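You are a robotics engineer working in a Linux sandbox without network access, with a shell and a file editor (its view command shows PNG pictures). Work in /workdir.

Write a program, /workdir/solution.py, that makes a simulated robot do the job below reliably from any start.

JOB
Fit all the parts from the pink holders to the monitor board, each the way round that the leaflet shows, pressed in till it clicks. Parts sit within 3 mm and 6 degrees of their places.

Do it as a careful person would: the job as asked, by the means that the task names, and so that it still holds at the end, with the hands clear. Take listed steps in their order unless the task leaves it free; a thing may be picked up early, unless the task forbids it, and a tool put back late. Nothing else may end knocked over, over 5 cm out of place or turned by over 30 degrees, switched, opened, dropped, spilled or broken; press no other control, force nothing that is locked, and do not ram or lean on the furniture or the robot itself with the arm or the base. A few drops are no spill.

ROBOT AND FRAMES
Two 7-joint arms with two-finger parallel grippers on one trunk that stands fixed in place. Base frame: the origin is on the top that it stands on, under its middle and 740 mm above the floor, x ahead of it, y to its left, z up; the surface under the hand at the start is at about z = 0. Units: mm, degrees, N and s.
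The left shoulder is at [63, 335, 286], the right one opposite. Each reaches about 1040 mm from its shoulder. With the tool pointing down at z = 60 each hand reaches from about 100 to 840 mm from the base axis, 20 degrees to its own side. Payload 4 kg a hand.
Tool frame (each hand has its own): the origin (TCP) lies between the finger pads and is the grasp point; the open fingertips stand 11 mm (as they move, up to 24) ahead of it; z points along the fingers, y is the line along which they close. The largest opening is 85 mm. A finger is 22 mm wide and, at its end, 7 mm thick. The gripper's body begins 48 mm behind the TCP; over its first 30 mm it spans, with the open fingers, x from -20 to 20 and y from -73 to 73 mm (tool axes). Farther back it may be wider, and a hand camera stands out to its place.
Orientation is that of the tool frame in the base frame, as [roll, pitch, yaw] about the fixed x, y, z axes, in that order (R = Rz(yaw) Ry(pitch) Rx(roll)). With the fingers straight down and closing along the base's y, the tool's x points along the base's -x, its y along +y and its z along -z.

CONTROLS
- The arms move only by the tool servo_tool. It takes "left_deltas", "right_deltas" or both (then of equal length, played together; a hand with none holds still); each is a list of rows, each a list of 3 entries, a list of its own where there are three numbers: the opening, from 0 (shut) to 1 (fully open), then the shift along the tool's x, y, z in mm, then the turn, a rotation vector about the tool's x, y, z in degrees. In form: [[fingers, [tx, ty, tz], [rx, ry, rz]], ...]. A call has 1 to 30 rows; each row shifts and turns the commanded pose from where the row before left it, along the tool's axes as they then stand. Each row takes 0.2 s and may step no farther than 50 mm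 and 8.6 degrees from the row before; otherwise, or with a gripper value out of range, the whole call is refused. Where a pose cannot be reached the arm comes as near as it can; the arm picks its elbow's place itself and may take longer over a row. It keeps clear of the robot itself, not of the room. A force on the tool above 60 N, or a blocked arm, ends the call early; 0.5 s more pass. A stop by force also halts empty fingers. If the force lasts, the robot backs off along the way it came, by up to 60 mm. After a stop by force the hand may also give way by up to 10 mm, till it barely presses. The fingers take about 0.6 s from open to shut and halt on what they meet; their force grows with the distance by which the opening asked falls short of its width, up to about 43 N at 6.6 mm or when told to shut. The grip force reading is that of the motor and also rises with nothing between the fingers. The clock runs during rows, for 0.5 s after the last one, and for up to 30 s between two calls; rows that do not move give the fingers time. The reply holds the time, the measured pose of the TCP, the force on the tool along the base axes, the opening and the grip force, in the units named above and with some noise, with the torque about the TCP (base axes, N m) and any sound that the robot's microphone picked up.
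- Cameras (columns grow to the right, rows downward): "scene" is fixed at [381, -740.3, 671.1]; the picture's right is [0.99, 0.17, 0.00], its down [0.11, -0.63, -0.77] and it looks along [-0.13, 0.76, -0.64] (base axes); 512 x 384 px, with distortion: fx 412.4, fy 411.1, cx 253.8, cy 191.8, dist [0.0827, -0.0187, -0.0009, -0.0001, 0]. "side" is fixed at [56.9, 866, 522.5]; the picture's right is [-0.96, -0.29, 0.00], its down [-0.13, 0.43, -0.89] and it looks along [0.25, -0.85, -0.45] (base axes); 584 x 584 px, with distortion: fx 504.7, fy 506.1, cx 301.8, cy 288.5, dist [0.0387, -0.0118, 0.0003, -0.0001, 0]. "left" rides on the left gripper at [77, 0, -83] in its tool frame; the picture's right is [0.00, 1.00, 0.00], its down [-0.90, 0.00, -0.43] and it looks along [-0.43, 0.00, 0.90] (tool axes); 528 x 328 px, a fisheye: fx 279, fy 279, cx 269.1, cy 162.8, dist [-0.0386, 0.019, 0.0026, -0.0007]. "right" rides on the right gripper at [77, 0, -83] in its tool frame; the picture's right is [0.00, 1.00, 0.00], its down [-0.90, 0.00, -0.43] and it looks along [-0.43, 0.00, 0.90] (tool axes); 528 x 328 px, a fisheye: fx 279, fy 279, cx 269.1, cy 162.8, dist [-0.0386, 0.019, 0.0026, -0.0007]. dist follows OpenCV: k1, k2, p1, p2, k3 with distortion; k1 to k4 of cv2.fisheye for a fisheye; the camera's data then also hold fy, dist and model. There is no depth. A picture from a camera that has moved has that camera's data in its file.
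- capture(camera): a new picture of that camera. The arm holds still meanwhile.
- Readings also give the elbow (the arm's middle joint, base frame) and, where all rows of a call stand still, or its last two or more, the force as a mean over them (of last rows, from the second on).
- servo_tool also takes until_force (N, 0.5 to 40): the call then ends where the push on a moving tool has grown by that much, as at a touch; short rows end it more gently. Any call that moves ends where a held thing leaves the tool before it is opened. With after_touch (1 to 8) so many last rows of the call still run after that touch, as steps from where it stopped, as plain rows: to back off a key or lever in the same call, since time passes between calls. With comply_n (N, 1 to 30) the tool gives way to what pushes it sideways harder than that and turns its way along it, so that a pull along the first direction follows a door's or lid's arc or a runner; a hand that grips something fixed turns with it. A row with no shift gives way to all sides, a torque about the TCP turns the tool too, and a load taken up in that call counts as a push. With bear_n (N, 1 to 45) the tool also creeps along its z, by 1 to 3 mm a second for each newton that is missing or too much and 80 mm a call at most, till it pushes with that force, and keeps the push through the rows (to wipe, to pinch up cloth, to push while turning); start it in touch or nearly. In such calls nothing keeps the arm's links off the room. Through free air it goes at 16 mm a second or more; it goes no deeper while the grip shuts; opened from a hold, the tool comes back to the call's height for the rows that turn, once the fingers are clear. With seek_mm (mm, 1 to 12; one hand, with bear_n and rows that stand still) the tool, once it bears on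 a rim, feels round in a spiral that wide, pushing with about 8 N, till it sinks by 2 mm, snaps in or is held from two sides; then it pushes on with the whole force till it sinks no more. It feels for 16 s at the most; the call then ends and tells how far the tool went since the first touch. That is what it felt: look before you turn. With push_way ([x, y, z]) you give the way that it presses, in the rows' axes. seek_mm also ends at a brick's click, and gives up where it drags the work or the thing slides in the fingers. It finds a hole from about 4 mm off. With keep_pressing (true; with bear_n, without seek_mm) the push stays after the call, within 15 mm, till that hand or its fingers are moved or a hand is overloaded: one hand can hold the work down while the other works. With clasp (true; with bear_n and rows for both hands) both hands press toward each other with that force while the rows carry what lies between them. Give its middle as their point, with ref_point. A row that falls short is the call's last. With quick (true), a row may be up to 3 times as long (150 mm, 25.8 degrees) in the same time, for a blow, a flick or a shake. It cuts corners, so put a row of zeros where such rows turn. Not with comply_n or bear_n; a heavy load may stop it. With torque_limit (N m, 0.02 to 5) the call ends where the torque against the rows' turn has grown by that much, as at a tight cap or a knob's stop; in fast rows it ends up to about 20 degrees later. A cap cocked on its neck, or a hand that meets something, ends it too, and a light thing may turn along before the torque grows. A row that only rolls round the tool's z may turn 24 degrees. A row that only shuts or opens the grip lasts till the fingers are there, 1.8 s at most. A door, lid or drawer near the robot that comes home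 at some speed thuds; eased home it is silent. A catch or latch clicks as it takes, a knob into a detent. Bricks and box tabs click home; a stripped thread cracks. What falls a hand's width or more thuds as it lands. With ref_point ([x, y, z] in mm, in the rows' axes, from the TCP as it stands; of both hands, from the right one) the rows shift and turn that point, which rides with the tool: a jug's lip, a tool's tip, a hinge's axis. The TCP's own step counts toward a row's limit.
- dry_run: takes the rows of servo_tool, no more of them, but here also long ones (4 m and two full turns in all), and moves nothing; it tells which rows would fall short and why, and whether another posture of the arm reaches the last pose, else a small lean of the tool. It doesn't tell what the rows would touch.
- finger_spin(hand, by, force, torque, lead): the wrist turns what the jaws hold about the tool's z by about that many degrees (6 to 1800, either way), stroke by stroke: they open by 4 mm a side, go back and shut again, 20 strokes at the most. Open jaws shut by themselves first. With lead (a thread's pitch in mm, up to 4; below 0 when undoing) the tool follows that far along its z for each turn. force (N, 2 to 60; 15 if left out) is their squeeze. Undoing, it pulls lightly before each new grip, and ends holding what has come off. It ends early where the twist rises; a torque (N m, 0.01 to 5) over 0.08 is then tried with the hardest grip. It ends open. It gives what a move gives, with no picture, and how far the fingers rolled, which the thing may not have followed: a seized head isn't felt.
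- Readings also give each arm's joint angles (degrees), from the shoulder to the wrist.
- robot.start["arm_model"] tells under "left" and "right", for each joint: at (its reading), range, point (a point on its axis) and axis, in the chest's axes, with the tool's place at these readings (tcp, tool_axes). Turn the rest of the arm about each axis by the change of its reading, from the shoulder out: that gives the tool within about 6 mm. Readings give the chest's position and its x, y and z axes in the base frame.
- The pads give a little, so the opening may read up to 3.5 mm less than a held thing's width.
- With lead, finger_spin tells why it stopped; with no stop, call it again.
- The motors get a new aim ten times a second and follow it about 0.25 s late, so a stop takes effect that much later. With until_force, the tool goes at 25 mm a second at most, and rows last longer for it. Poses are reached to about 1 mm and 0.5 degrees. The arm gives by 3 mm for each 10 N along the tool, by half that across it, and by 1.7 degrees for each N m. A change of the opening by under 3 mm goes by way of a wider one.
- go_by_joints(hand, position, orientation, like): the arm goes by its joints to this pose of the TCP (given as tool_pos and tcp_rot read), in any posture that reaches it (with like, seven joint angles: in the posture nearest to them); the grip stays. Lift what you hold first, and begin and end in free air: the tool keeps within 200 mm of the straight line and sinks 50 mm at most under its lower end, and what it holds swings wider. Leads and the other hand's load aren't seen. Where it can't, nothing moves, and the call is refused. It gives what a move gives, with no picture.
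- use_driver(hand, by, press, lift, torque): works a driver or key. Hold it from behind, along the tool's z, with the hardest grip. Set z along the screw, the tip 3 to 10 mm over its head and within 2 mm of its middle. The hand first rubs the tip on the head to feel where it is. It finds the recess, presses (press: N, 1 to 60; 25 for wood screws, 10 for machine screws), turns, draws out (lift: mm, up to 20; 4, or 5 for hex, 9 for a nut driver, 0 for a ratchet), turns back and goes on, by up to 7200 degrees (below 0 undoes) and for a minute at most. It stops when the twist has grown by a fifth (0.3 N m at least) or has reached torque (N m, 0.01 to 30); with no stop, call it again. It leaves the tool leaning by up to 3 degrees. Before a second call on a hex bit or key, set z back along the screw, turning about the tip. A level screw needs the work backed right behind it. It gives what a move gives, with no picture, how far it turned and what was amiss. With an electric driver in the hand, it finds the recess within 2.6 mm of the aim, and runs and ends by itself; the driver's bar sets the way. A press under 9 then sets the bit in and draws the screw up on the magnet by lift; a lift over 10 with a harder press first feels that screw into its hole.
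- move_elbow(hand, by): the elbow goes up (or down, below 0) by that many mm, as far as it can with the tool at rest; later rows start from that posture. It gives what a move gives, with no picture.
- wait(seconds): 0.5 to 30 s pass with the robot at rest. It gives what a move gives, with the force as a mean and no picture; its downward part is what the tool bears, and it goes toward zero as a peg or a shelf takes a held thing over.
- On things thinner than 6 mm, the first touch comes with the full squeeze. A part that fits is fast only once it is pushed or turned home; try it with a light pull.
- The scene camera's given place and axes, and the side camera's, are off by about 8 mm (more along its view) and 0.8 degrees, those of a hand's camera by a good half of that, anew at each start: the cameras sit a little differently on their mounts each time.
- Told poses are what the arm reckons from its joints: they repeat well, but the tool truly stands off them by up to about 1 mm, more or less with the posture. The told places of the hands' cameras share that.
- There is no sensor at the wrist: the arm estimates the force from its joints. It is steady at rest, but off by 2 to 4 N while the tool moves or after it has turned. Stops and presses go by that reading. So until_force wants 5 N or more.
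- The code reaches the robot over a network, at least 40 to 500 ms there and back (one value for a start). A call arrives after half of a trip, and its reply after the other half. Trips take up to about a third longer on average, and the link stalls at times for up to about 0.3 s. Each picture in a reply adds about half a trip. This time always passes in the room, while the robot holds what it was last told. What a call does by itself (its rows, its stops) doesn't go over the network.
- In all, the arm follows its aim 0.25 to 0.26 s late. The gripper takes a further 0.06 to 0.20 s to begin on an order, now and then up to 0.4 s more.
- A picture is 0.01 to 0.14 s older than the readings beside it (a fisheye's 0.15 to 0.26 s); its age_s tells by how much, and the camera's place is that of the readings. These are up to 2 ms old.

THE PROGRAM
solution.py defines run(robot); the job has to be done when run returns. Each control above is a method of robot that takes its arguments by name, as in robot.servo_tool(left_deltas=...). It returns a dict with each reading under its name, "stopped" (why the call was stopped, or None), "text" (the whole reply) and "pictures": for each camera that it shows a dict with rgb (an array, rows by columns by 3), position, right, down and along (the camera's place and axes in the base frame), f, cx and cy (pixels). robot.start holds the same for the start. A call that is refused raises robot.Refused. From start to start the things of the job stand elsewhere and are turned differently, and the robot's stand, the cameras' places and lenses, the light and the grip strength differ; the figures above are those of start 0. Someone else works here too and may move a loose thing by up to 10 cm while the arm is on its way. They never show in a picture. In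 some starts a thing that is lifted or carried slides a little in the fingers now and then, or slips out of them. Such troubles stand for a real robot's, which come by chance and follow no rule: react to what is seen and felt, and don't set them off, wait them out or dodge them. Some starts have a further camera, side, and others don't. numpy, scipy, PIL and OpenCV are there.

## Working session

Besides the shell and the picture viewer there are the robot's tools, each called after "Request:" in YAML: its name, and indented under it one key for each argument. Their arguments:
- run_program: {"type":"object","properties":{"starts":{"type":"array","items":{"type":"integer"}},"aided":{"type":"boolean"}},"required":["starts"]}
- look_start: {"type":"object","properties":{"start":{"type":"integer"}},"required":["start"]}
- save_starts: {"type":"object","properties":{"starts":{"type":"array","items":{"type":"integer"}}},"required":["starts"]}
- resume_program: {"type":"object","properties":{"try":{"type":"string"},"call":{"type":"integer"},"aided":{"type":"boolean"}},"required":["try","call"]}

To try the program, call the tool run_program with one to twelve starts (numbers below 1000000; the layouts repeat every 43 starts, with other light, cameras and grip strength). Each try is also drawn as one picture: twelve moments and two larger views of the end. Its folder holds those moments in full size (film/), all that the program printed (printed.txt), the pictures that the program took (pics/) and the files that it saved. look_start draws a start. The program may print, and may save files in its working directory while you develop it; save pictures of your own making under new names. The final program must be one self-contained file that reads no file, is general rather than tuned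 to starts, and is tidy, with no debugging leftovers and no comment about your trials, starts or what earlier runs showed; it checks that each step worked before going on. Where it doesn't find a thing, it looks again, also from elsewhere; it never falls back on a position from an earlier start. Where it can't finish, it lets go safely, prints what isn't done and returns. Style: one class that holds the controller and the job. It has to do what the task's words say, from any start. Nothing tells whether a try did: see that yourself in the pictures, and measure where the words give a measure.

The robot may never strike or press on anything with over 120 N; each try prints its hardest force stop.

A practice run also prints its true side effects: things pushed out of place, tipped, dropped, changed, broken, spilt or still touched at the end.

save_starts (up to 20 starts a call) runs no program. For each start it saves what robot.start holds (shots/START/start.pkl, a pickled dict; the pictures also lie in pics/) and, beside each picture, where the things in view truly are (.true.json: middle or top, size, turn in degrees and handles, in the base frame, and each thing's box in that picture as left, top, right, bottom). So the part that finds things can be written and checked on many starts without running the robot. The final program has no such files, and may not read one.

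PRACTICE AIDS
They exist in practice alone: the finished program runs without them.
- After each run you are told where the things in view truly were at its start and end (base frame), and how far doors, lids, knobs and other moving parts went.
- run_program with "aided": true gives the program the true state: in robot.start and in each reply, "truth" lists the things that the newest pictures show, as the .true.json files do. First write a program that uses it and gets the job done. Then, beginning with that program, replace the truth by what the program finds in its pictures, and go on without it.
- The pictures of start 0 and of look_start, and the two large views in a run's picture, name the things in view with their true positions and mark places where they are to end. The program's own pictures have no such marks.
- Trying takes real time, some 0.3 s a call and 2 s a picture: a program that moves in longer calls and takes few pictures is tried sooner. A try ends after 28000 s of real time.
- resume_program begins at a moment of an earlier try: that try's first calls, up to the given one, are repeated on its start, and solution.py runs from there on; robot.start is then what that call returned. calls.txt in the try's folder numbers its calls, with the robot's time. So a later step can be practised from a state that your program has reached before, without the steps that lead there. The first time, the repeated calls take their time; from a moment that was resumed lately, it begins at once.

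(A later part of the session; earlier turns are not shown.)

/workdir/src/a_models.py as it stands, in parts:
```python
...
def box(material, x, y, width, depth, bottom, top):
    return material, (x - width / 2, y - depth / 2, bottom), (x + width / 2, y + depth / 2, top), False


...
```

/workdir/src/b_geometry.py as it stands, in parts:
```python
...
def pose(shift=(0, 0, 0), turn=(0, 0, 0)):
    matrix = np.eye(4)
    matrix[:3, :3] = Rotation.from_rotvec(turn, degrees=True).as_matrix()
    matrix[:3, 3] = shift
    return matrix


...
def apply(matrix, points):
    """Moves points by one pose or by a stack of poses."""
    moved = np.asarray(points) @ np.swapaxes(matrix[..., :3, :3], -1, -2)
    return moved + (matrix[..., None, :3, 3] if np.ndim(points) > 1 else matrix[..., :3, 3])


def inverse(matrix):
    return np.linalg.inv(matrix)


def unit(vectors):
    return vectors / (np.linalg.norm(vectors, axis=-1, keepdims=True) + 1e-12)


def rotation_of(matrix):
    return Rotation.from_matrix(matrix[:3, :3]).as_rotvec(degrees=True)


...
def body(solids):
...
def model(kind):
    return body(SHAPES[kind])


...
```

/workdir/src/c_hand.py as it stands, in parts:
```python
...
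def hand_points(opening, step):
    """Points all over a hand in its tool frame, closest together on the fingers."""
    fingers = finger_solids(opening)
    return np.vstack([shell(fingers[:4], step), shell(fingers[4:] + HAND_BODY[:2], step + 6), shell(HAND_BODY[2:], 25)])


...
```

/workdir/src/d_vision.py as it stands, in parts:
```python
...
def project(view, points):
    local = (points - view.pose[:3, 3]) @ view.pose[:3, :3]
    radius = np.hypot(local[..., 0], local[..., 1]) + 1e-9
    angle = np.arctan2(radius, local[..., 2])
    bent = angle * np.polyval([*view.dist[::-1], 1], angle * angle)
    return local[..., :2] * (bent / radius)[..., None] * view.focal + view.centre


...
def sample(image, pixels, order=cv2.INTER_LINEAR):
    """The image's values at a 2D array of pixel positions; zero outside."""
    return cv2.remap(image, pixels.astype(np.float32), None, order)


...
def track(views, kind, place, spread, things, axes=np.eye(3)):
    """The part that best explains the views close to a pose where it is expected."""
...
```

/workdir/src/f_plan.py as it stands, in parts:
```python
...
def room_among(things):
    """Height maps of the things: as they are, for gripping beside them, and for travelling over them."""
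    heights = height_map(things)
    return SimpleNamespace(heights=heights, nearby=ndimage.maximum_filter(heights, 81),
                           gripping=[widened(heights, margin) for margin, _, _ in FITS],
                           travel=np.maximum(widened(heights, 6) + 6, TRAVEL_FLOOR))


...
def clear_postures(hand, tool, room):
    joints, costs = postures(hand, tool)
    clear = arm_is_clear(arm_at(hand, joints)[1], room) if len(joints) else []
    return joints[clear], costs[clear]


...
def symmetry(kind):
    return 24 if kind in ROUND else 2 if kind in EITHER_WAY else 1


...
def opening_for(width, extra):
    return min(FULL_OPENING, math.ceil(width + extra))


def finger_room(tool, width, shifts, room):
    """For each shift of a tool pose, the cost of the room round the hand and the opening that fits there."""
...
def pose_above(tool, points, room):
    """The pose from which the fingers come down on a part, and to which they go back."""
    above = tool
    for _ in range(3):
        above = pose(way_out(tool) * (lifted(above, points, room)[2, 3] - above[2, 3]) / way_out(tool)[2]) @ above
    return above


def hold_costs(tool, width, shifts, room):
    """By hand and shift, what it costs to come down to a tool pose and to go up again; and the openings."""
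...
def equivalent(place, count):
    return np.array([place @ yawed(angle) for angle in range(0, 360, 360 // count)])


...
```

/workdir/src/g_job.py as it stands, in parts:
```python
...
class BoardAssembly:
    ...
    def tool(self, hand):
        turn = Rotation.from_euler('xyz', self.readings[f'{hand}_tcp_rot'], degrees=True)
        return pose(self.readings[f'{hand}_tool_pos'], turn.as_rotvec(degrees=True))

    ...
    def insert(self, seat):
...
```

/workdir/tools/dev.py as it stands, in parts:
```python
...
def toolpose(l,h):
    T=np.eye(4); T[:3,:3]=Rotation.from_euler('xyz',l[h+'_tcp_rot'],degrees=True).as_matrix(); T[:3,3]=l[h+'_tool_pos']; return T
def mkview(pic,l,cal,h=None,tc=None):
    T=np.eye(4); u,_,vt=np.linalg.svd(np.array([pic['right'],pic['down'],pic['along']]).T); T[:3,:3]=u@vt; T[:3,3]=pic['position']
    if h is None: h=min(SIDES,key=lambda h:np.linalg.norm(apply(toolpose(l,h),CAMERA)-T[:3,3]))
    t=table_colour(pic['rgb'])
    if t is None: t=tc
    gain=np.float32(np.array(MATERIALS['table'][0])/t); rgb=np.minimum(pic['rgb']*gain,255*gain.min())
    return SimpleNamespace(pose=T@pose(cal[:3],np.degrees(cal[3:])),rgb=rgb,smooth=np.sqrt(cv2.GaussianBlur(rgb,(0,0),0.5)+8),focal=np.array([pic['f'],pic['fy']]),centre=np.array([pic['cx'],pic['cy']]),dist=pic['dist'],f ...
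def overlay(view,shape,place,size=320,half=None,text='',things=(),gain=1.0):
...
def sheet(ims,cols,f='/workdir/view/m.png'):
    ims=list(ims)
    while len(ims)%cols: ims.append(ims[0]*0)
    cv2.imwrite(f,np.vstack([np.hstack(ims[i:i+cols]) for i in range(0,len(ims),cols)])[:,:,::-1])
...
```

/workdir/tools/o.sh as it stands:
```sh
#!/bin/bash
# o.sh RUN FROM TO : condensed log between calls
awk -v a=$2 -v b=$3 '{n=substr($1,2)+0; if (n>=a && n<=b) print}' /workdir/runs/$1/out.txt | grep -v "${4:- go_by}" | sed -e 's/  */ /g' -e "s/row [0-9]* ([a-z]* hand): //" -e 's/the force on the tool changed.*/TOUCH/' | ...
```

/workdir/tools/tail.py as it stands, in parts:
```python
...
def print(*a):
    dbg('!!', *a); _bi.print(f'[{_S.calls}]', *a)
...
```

```bash
cd /workdir && tools/o.sh 018_start30 0 999 | grep -E "=====|seated|bear_n|force': 6|real|!!" | sed "s/, 'push_way[^}]*//"
```

```text
[74] ===== 0 relay real 83 s
[99] seated [354.7 2.6 53.3]
[100] servo l {'until_force': 6} t 242.9 [355.1, 2.0, 57.4] F [0.7, 0.4, 1.1] op 15.7 24.1 TOUCH
[101] servo l {'bear_n': 4} t 245.5 [355.1, 2.0, 57.4] F [0.0, 1.0, 3.5] op 15.7 23.1 [-0.05, 1.11, 3.57] 
[102] servo l {'bear_n': 6} t 248.1 [355.1, 2.0, 57.3] F [-0.3, 1.4, 5.6] op 15.7 23.5 [-0.37, 1.46, 5.69] 
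[103] servo l {'bear_n': 8} t 250.6 [355.1, 2.0, 56.9] F [-0.3, 1.8, 7.3] op 15.7 23.9 [-0.61, 1.81, 7.49] 
[104] servo l {'bear_n': 10} t 253.2 [355.1, 2.0, 56.3] F [-0.5, 2.0, 10.0] op 15.7 23.4 [-0.56, 1.93, 9.55] 
[105] servo l {'bear_n': 12} t 255.8 [355.1, 2.0, 55.9] F [-0.8, 2.4, 11.9] op 15.7 24.1 [-0.72, 2.36, 11.65] 
[106] servo l {'bear_n': 14} t 258.3 [355.1, 1.9, 55.1] F [-1.4, 2.8, 14.0] op 15.7 23.6 [-1.21, 2.72, 13.58] 
[107] servo l {'bear_n': 16} t 260.9 [355.1, 1.8, 51.5] F [-1.6, 3.6, 16.3] op 15.7 24.1 [-1.3, 3.08, 14.44] HEARD snap 
[109] ===== 1 relay real 141 s
[139] seated [312.7 2.1 52.9]
[140] servo r {'until_force': 6} t 324.1 [312.9, 1.5, 57.7] F [-0.2, -0.3, 0.4] op 15.7 23.5 TOUCH
[141] servo r {'bear_n': 4} t 326.7 [313.0, 1.6, 57.7] F [-0.4, -2.8, 3.3] op 15.7 23.4 [-0.58, -2.64, 3.68] 
[142] servo r {'bear_n': 6} t 329.2 [313.3, 1.7, 57.3] F [-1.2, -3.9, 7.5] op 15.7 23.8 [-1.01, -2.72, 5.73] 
[143] servo r {'bear_n': 8} t 331.8 [313.3, 1.7, 57.3] F [-1.1, -4.0, 7.5] op 15.7 23.6 [-1.16, -3.92, 7.58] 
[144] servo r {'bear_n': 10} t 334.5 [313.1, 1.8, 56.0] F [-1.7, -3.0, 9.2] op 15.7 24.2 [-1.76, -3.32, 9.12] 
[145] servo r {'bear_n': 12} t 337.0 [313.2, 1.8, 55.9] F [-1.8, -3.3, 11.5] op 15.7 23.9 [-1.84, -3.31, 11.4] 
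[146] servo r {'bear_n': 14} t 339.6 [313.2, 1.9, 55.3] F [-1.8, -3.8, 13.7] op 15.7 23.4 [-1.99, -3.82, 13.45] 
[147] servo r {'bear_n': 16} t 342.2 [313.2, 1.9, 51.4] F [-2.6, -6.8, 17.2] op 15.7 23.8 [-2.16, -5.25, 14.77] HEARD snap 
[149] ===== 2 orange plug real 204 s
[178] seated [305.3 103.5 53.8]
[179] servo l {'until_force': 6} t 405.5 [305.0, 103.4, 59.7] F [0.0, -0.3, 0.3] op 13.1 23.7 TOUCH
[180] servo l {'bear_n': 4} t 408.1 [305.1, 103.4, 59.7] F [-3.0, 0.1, 5.3] op 13.1 23.6 [-2.0, 0.04, 4.06] 
[181] servo l {'bear_n': 6} t 410.7 [305.2, 103.6, 59.0] F [-2.8, 1.1, 7.4] op 13.1 23.5 [-2.51, 0.6, 5.59] 
[182] servo l {'bear_n': 8} t 413.2 [305.1, 103.5, 58.8] F [-1.4, 1.3, 7.4] op 13.1 23.9 [-1.72, 1.32, 7.48] 
[183] servo l {'bear_n': 10} t 415.8 [305.2, 103.4, 58.1] F [-3.2, 1.4, 9.6] op 13.1 23.4 [-2.71, 1.48, 9.49] 
[184] servo l {'bear_n': 12} t 418.4 [305.0, 103.2, 57.8] F [-2.3, 2.6, 12.0] op 13.1 23.8 [-2.32, 2.53, 11.67] 
[185] servo l {'bear_n': 14} t 420.9 [305.1, 103.3, 53.8] F [-2.8, 2.3, 13.4] op 13.1 24.0 [-2.92, 2.21, 12.22] HEARD snap 
[187] ===== 3 green plug real 270 s
[217] seated [304.9 142. 51. ]
[218] servo r {'until_force': 6} t 476.2 [305.2, 142.7, 56.7] F [0.8, 1.5, 0.1] op 12.5 23.1 TOUCH
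[219] servo r {'bear_n': 4} t 478.8 [305.2, 142.7, 56.7] F [-0.4, -1.2, 6.0] op 12.5 22.9 [0.08, 0.74, 3.69] 
[220] servo r {'bear_n': 6} t 481.3 [305.2, 142.7, 56.7] F [-0.3, -0.9, 5.8] op 12.5 22.6 [-0.36, -0.99, 5.78] 
[221] servo r {'bear_n': 8} t 483.9 [305.0, 142.7, 55.9] F [-0.7, -1.3, 8.1] op 12.5 22.5 [-0.66, -1.01, 7.62] 
[222] servo r {'bear_n': 10} t 486.4 [305.0, 142.7, 55.4] F [-0.8, -1.7, 9.5] op 12.5 22.7 [-0.86, -1.58, 9.31] 
[223] servo r {'bear_n': 12} t 489.0 [305.1, 143.0, 54.6] F [-1.0, -2.4, 11.8] op 12.5 23.2 [-1.03, -2.44, 11.62] 
[224] servo r {'bear_n': 14} t 491.6 [305.2, 142.7, 50.8] F [-1.0, -1.3, 12.7] op 12.5 22.7 [-0.67, -1.73, 12.26] HEARD snap 
[226] real 326 s {'go_by_joints': [28, 57.1], 'wait': [24, 15.2], 'capture': [24, 19.8], 'servo_tool': [76, 133.9]}
```

```bash
cd /workdir
grep -h spin_to_pins runs/017*/out.txt | cut -c1-120
cat > tools/runlog.py <<'E'
import sys; sys.path.insert(0,'/workdir/tools')
from dev import *
def load(run):
    L,E=pickle.load(open(f'/workdir/runs/{run}/log.pkl','rb'))
    off=E[0][0] if len(L)-1!=E[-1][0] else 0
    off=E[-1][0]-(len(L)-1)
    return SimpleNamespace(L=L,E=E,off=off,at=lambda c:L[c-off])
def state(R,c):
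    return SimpleNamespace(**[e for e in R.E if e[0]<=c][-1][1])
def view_at(R,c):
    n,k,r=R.at(c); assert n=='capture',n
    h=k['camera']; l=R.at(c-1)[2]; S=SimpleNamespace(**R.E[-1][1])
    m=S.mounts[h]; v=mkview(r['pictures'][h],l,np.r_[m[:3,3],np.radians(rotation_of(m))],h,S.table_colours[h]); v.tool=toolpose(l,h); v.truth=r.get('truth') or []
    return v
def things(S):
    return [(model('stand'), np.eye(4)), (model('bench'), S.board), (model('leaflet'), S.leaflet),(model('board'), S.board), *S.holders]
E
cat > /tmp/b.py <<'E'
from runlog import *
ims=[]
for run,cs in (('017_start0',(332,361,423)),('017_start30',(280,))):
    R=load(run)
    for c in cs:
        c=min((x for x in range(c-4,c+5) if R.at(x)[0]=='capture'),key=lambda x:abs(x-c)); v=view_at(R,c); S=state(R,c); T=v.tool@inverse(S.held.tool)
        print(c,[t for t in v.truth if 'buzzer' in t['name']][0]['yaw'])
        ims.append(overlay(v,body([box('black',0,0,1,1,0,1)]),T@pose((0,0,6)),size=400,half=20,text=f'{c}'))
        ims.append(cv2.resize(v.rgb.astype(np.uint8),(644,400))[:,122:522])
sheet(ims,4)
E
cd tools && python3 /tmp/b.py 2>&1 || PYTHONPATH=/workdir/tools python3 /tmp/b.py
```

```text
[332]    spin_to_pins [224.3  79.1  78.9] yaw -170.6 tilt 25 | err [ 0.3 -0.9 -0.1] yaw 27.0 tilt 22 0.2s
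[361]    spin_to_pins [221.4 147.9  79.2] yaw -72.1 tilt 20 | err [ 0.4 -0.1 -0.8] yaw -29.0 tilt 19 0.1s
[424]    spin_to_pins [245.1 -12.9  78.8] yaw -155.4 tilt 32 | err [-0.9  0.1 -1.2] yaw 27.0 tilt 31 0.1s
[280]    spin_to_pins [196.6 127.3  79.1] yaw -96.7 tilt 25 | err [ 0.6  0.3 -0.9] yaw -97.0 tilt 22 0.1s
Traceback (most recent call last):
  File "/tmp/b.py", line 1, in <module>
    from runlog import *
ModuleNotFoundError: No module named 'runlog'Traceback (most recent call last):
  File "/tmp/b.py", line 1, in <module>
    from runlog import *
  File "/workdir/tools/runlog.py", line 2, in <module>
    from dev import *
  File "/workdir/tools/dev.py", line 2, in <module>
    exec(''.join(open(f).read() for f in sorted(glob.glob('/workdir/src/[a-f]_*.py'))))
    ~~~~^^^^^^^^^^^^^^^^^^^^^^^^^^^^^^^^^^^^^^^^^^^^^^^^^^^^^^^^^^^^^^^^^^^^^^^^^^^^^^^
  File "<string>", line 13, in <module>
ModuleNotFoundError: No module named 'cv2'
```

View /workdir/view/m.png

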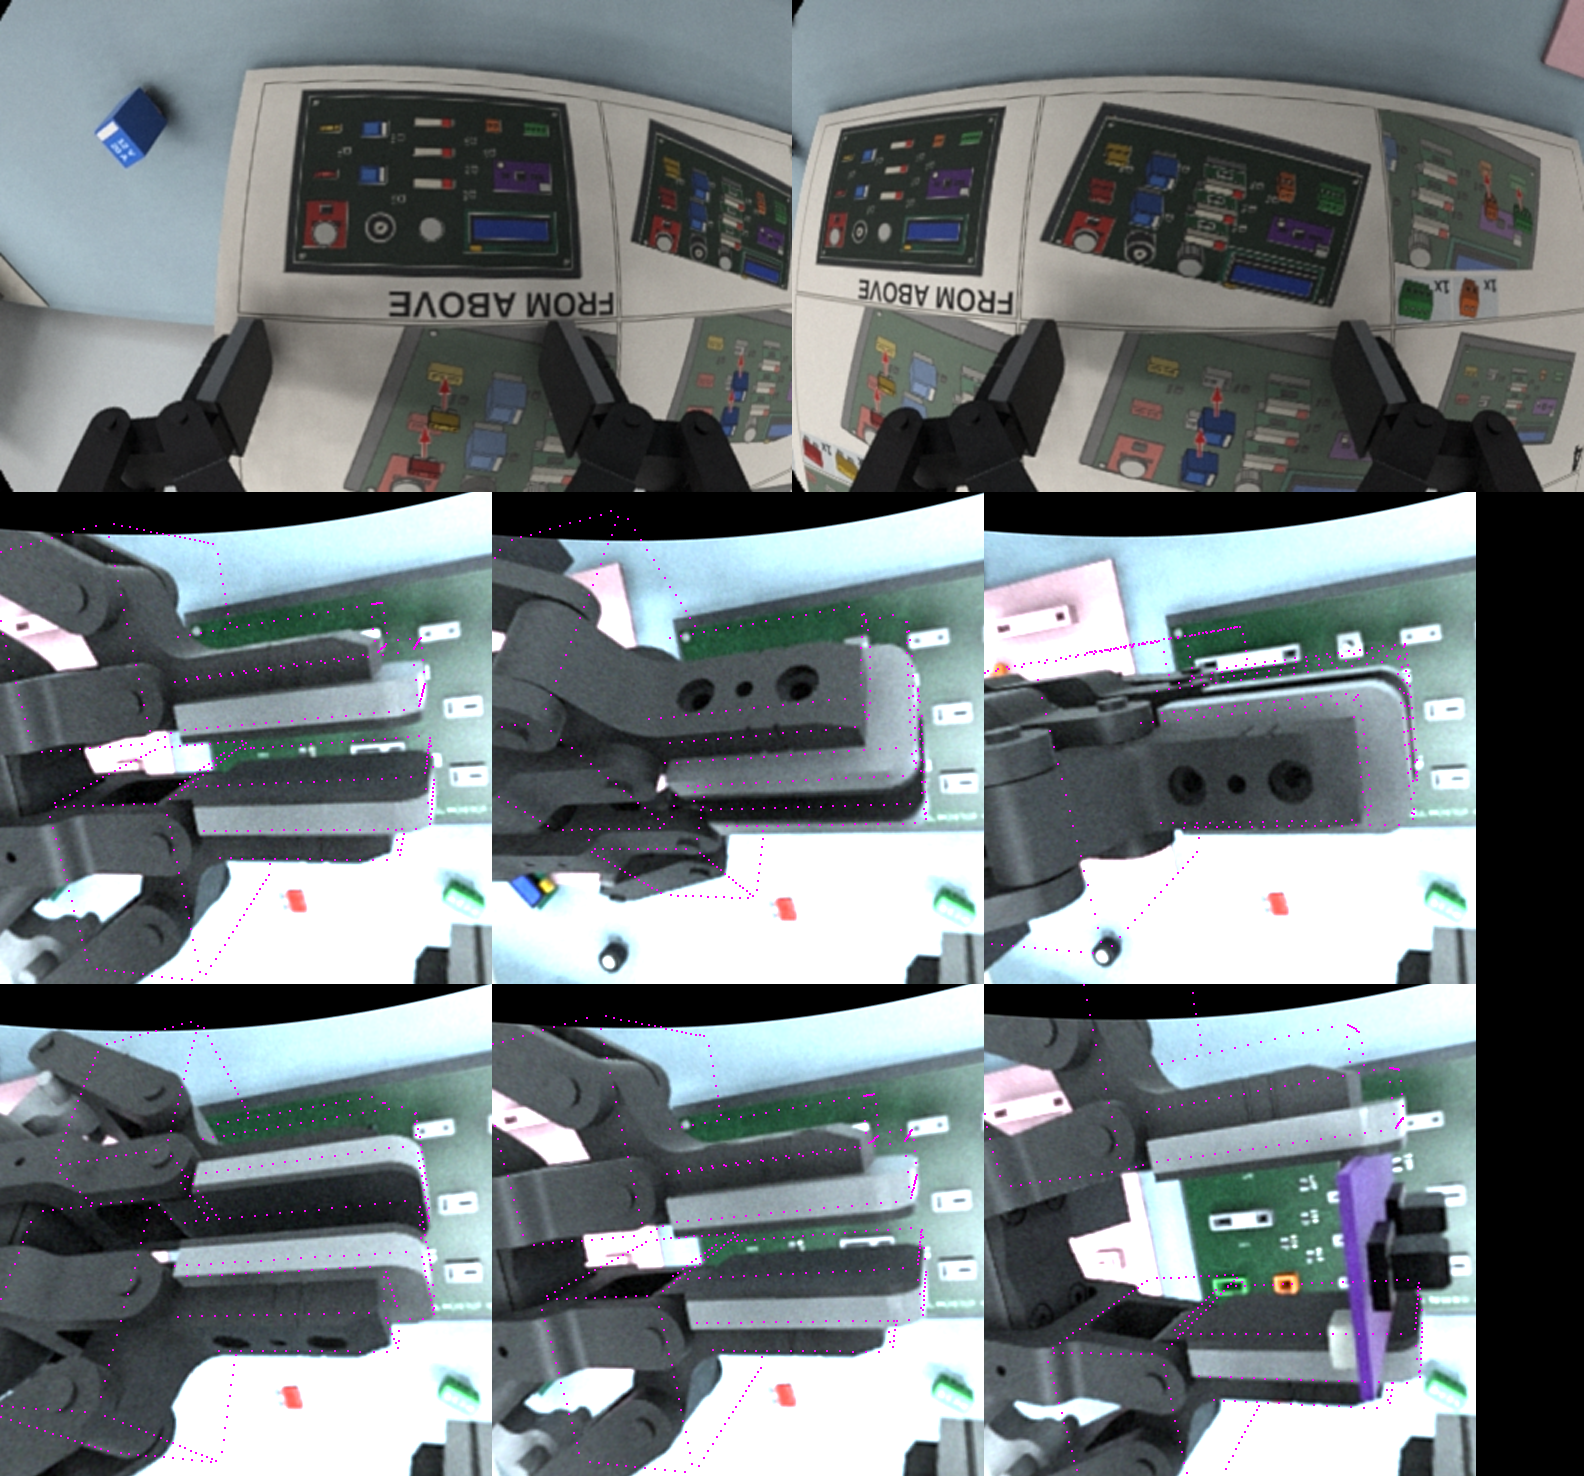

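```bash
cd /workdir && cat > tools/py <<'E'
#!/bin/bash
PYTHONPATH=$PYTHONPATH:/workdir/tools exec python3 "$@"
E
chmod +x tools/py; tools/py /tmp/b.py
```

```text
332 27.0Traceback (most recent call last):
  File "/tmp/b.py", line 8, in <module>
    ims.append(overlay(v,body([box('black',0,0,1,1,0,1)]),T@pose((0,0,6)),size=400,half=20,text=f'{c}'))
               ~~~~~~~^^^^^^^^^^^^^^^^^^^^^^^^^^^^^^^^^^^^^^^^^^^^^^^^^^^^^^^^^^^^^^^^^^^^^^^^^^^^^^^^^
  File "/workdir/tools/dev.py", line 20, in overlay
    le=apply(inverse(place),eye); pts,_=outline(shape,le,half/22); W=apply(place,pts); d=np.linalg.norm(W-eye,axis=1); r=unit(W-eye)
                                        ~~~~~~~^^^^^^^^^^^^^^^^^^
  File "<string>", line 270, in outline
IndexError: too many indices for array: array is 1-dimensional, but 2 were indexed
```

View /workdir/view/m.png

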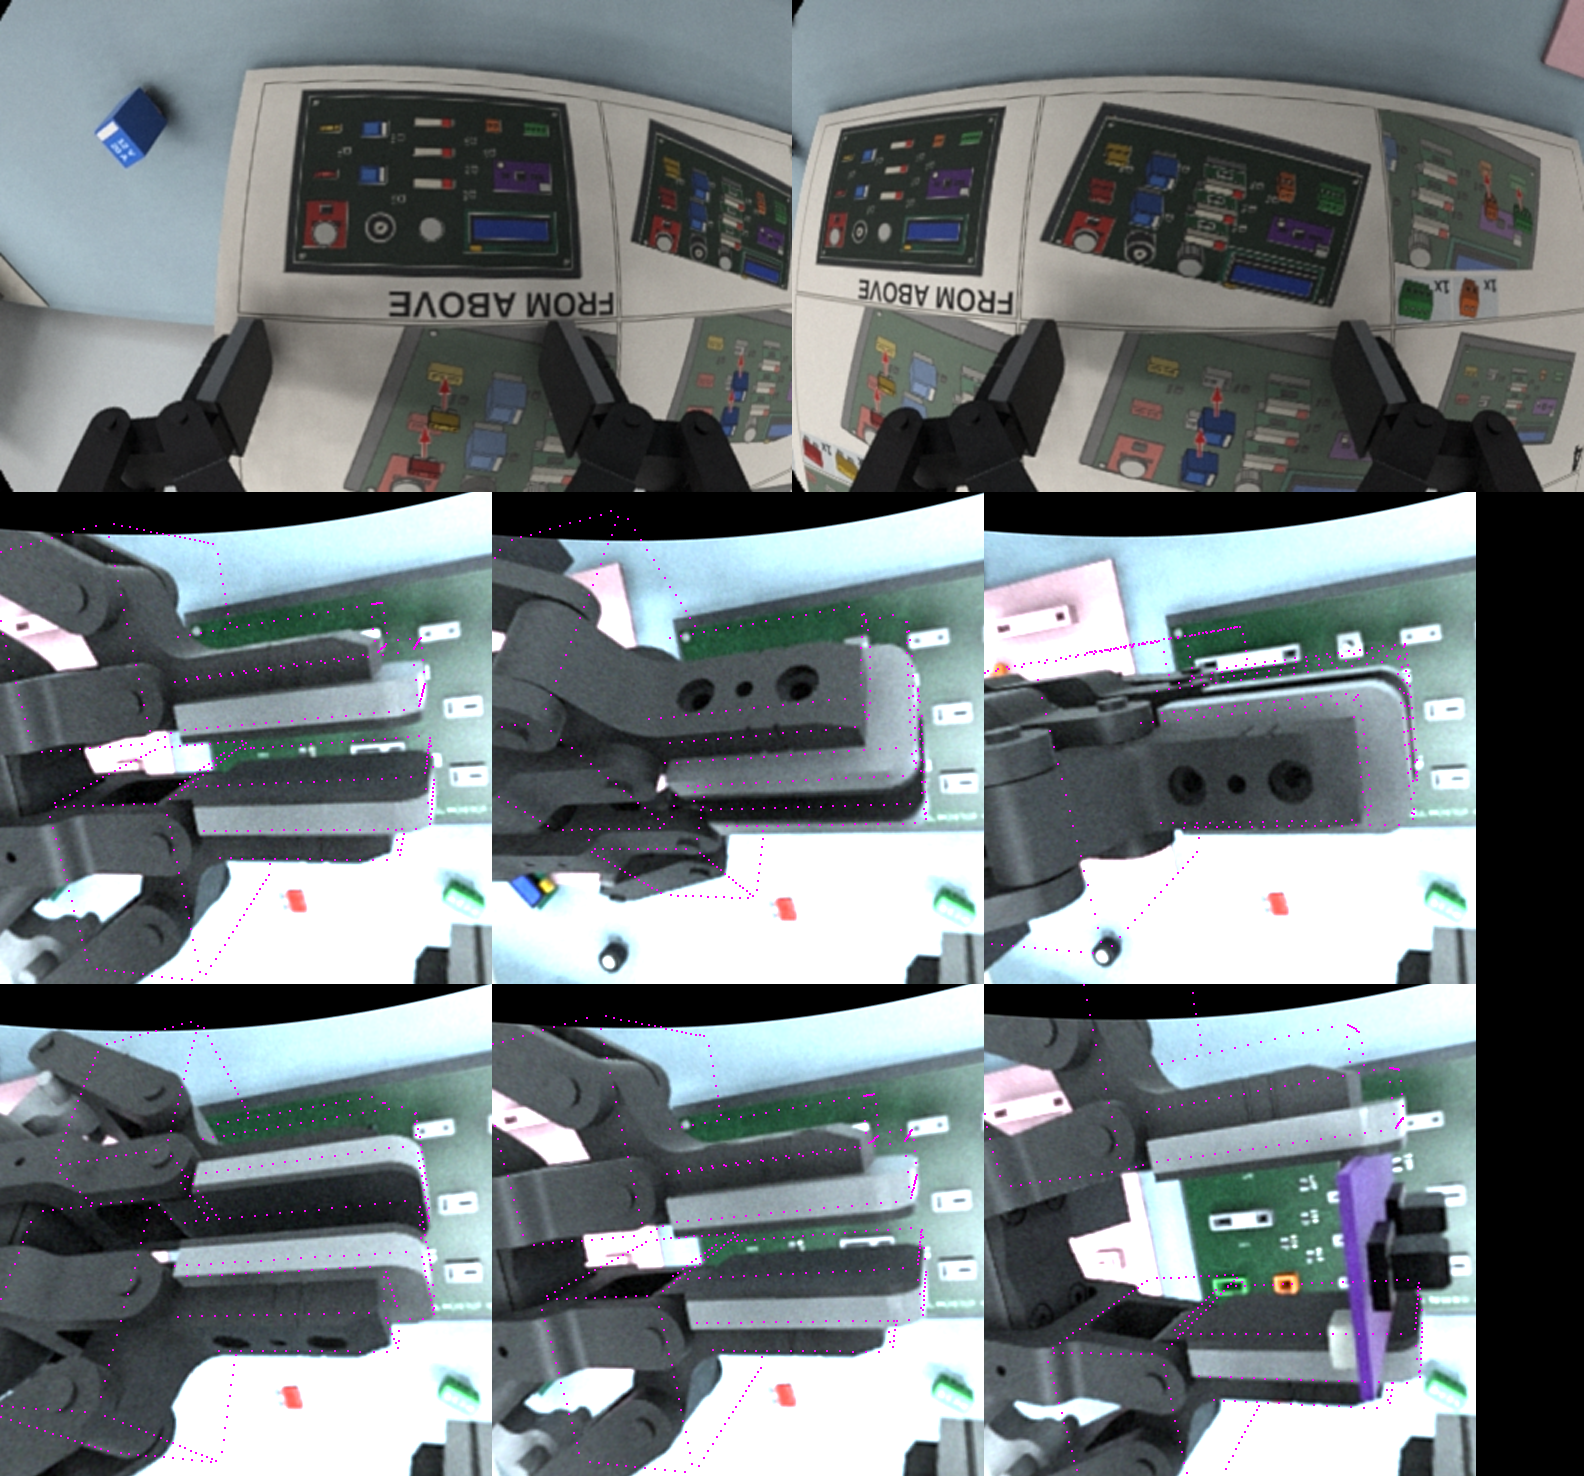

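```bash
cd /workdir && rm view/m.png && cat > /tmp/b.py <<'E'
from runlog import *
def crop(view,X,half,size=300,text='',gain=1.):
    eye=view.pose[:3,3]; z=unit(X-eye); x=unit(np.cross(view.pose[:3,1],z)); y=np.cross(z,x); g=(np.arange(size)+.5)/size*2*half-half
    im=np.clip(sample(view.rgb,project(view,X+g[None,:,None]*x+g[:,None,None]*y),cv2.INTER_CUBIC)*gain,0,255).astype(np.uint8)
    cv2.putText(im,text,(3,13),0,.42,(255,255,0),1); return im
ims=[]
for run,cs in (('017_start0',(332,361,424)),('017_start30',(280,))):
    R=load(run)
    for c in cs:
        v=view_at(R,c); S=state(R,c); T=v.tool@inverse(S.held.tool)
        ims.append(crop(v,apply(T,(0,0,6)),18,text=f'{c}'))
sheet(ims,4)
E
tools/py /tmp/b.py && echo ok && sed -n '/^def crop/,/return im/p' /tmp/b.py >> tools/runlog.py
```

```text
ok
```

View /workdir/view/m.png

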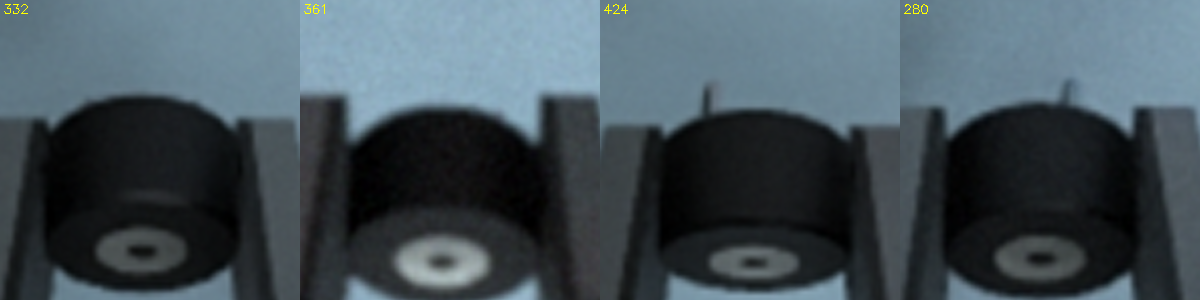

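```bash
cd /workdir && cat > /tmp/c.py <<'E'
from runlog import *
R=load('017_start0')
print([e[0] for e in R.E if 225<e[0]<280 or 570<e[0]<600])
for c,c2,seat in ((239,241,(89,42,17.6)),(270,272,(89,42,17.6)),(590,592,(93,0,17.6))):
    S=state(R,c); h=S.held; 
    th=things(S)+[(model(k),S.board@s) for k,s in S.fitted]+[(model(p.kind),p.place) for p in S.loose]
    room=room_among(th); v=view_at(R,c2)
    seen=track([v],h.kind,v.tool@inverse(h.tool),(1.5,.5,.8,1,5,1),th,v.tool[:3,:3])
    for name,G in (('before',h.tool),('after',inverse(seen.place)@v.tool)):
      for place in equivalent(S.board@pose(seat),symmetry(h.kind)):
        tool=pose((0,0,1.5))@place@G
        fr=finger_room(tool,h.width,np.zeros((1,3)),room); hc=hold_costs(tool,h.width,np.zeros((1,3)),room)
        above = pose((0, 0, 20)) @ pose_above(tool, hand_points(opening_for(h.width, 14), 12), room)
        print(c,name,h.hand,G[:3,3],fr,hc[0].ravel(),above[2,3]-tool[2,3],[ (clear_postures(h.hand,t,room)[1][:1],clear_postures(h.hand,t,room)[0][:1]) for t in (tool,above)])
E
tools/py /tmp/c.py
```

```text
[228, 237, 239, 247, 259, 267, 270, 274, 577, 587, 590]
239 before right [-0.24 -4.86 26.45] (array([1.2]), array([38.])) [1.27 1.26] 65.18207226530458 [(array([0.21]), array([[ 49.63,  36.26,   0.  , 116.83,  34.16,  20.6 ,  99.08]])), (array([0.18]), array([[ 49.65,  27.98,   0.  , 113.94,  22.94,  30.46, 111.45]]))]
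239 after right [ 0.32 -4.47 26.49] (array([1.2]), array([38.])) [1.27 1.26] 65.09283722777585 [(array([0.2]), array([[ 49.2 ,  36.27,   0.  , 116.47,  32.02,  20.89, 101.62]])), (array([0.17]), array([[ 49.22,  28.05,   0.  , 113.57,  21.63,  30.85, 113.1 ]]))]
270 before right [  0.73 -11.6   24.54] (array([1.2]), array([38.])) [1.44 1.51] 65.40068409033222 [(array([0.91]), array([[ 67.64,  52.18,  -9.37, 132.85, -71.59, -60.74,  -3.01]])), (array([1.04]), array([[ 65.99,  40.04, -11.7 , 133.67, -79.7 , -58.05,   9.78]]))]
270 after right [  0.12 -12.18  23.23] (array([1.51]), array([38.])) [1.75 1.83] 66.24085790027311 [(array([0.92]), array([[ 69.18,  54.12,  -9.08, 132.74, -71.81, -63.32,  -4.5 ]])), (array([1.07]), array([[ 67.69,  41.81, -11.29, 133.9 , -79.21, -60.65,   7.78]]))]
590 before left [  0.83 -20.7   30.03] (array([inf]), array([23.])) [inf inf] 63.832699550074075 [(array([0.59]), array([[ 72.19,  39.7 ,   0.  , 118.16,  68.89,  30.09,  44.8 ]])), (array([0.48]), array([[ 72.18,  31.01,   0.  , 116.2 ,  54.2 ,  35.22,  62.21]]))]
590 before left [  0.83 -20.7   30.03] (array([1.47]), array([23.])) [1.51 1.5 ] 63.832699550074075 [(array([0.11]), array([[ 38.65,  56.77,   0.  ,  72.29, -18.15,  75.86, -29.89]])), (array([0.11]), array([[ 38.67,  51.46,  -0.  ,  70.37, -17.74,  82.73, -32.17]]))]
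590 after left [  0.77 -19.17  31.71] (array([1.2]), array([23.])) [1.34 1.4 ] 62.17745268004436 [(array([0.48]), array([[ 68.86,  38.37,   0.  , 116.17,  57.36,  27.57,  59.23]])), (array([0.39]), array([[ 68.86,  30.32,   0.  , 113.89,  43.94,  34.17,  74.83]]))]
590 after left [  0.77 -19.17  31.71] (array([1.2]), array([23.])) [1.23 1.22] 62.17745268004436 [(array([0.11]), array([[ 35.17,  53.74,  -9.29,  77.2 ,  -9.25,  68.63, -36.84]])), (array([0.11]), array([[ 34.93,  48.52,  -9.86,  75.05,  -9.25,  75.78, -38.67]]))]
```

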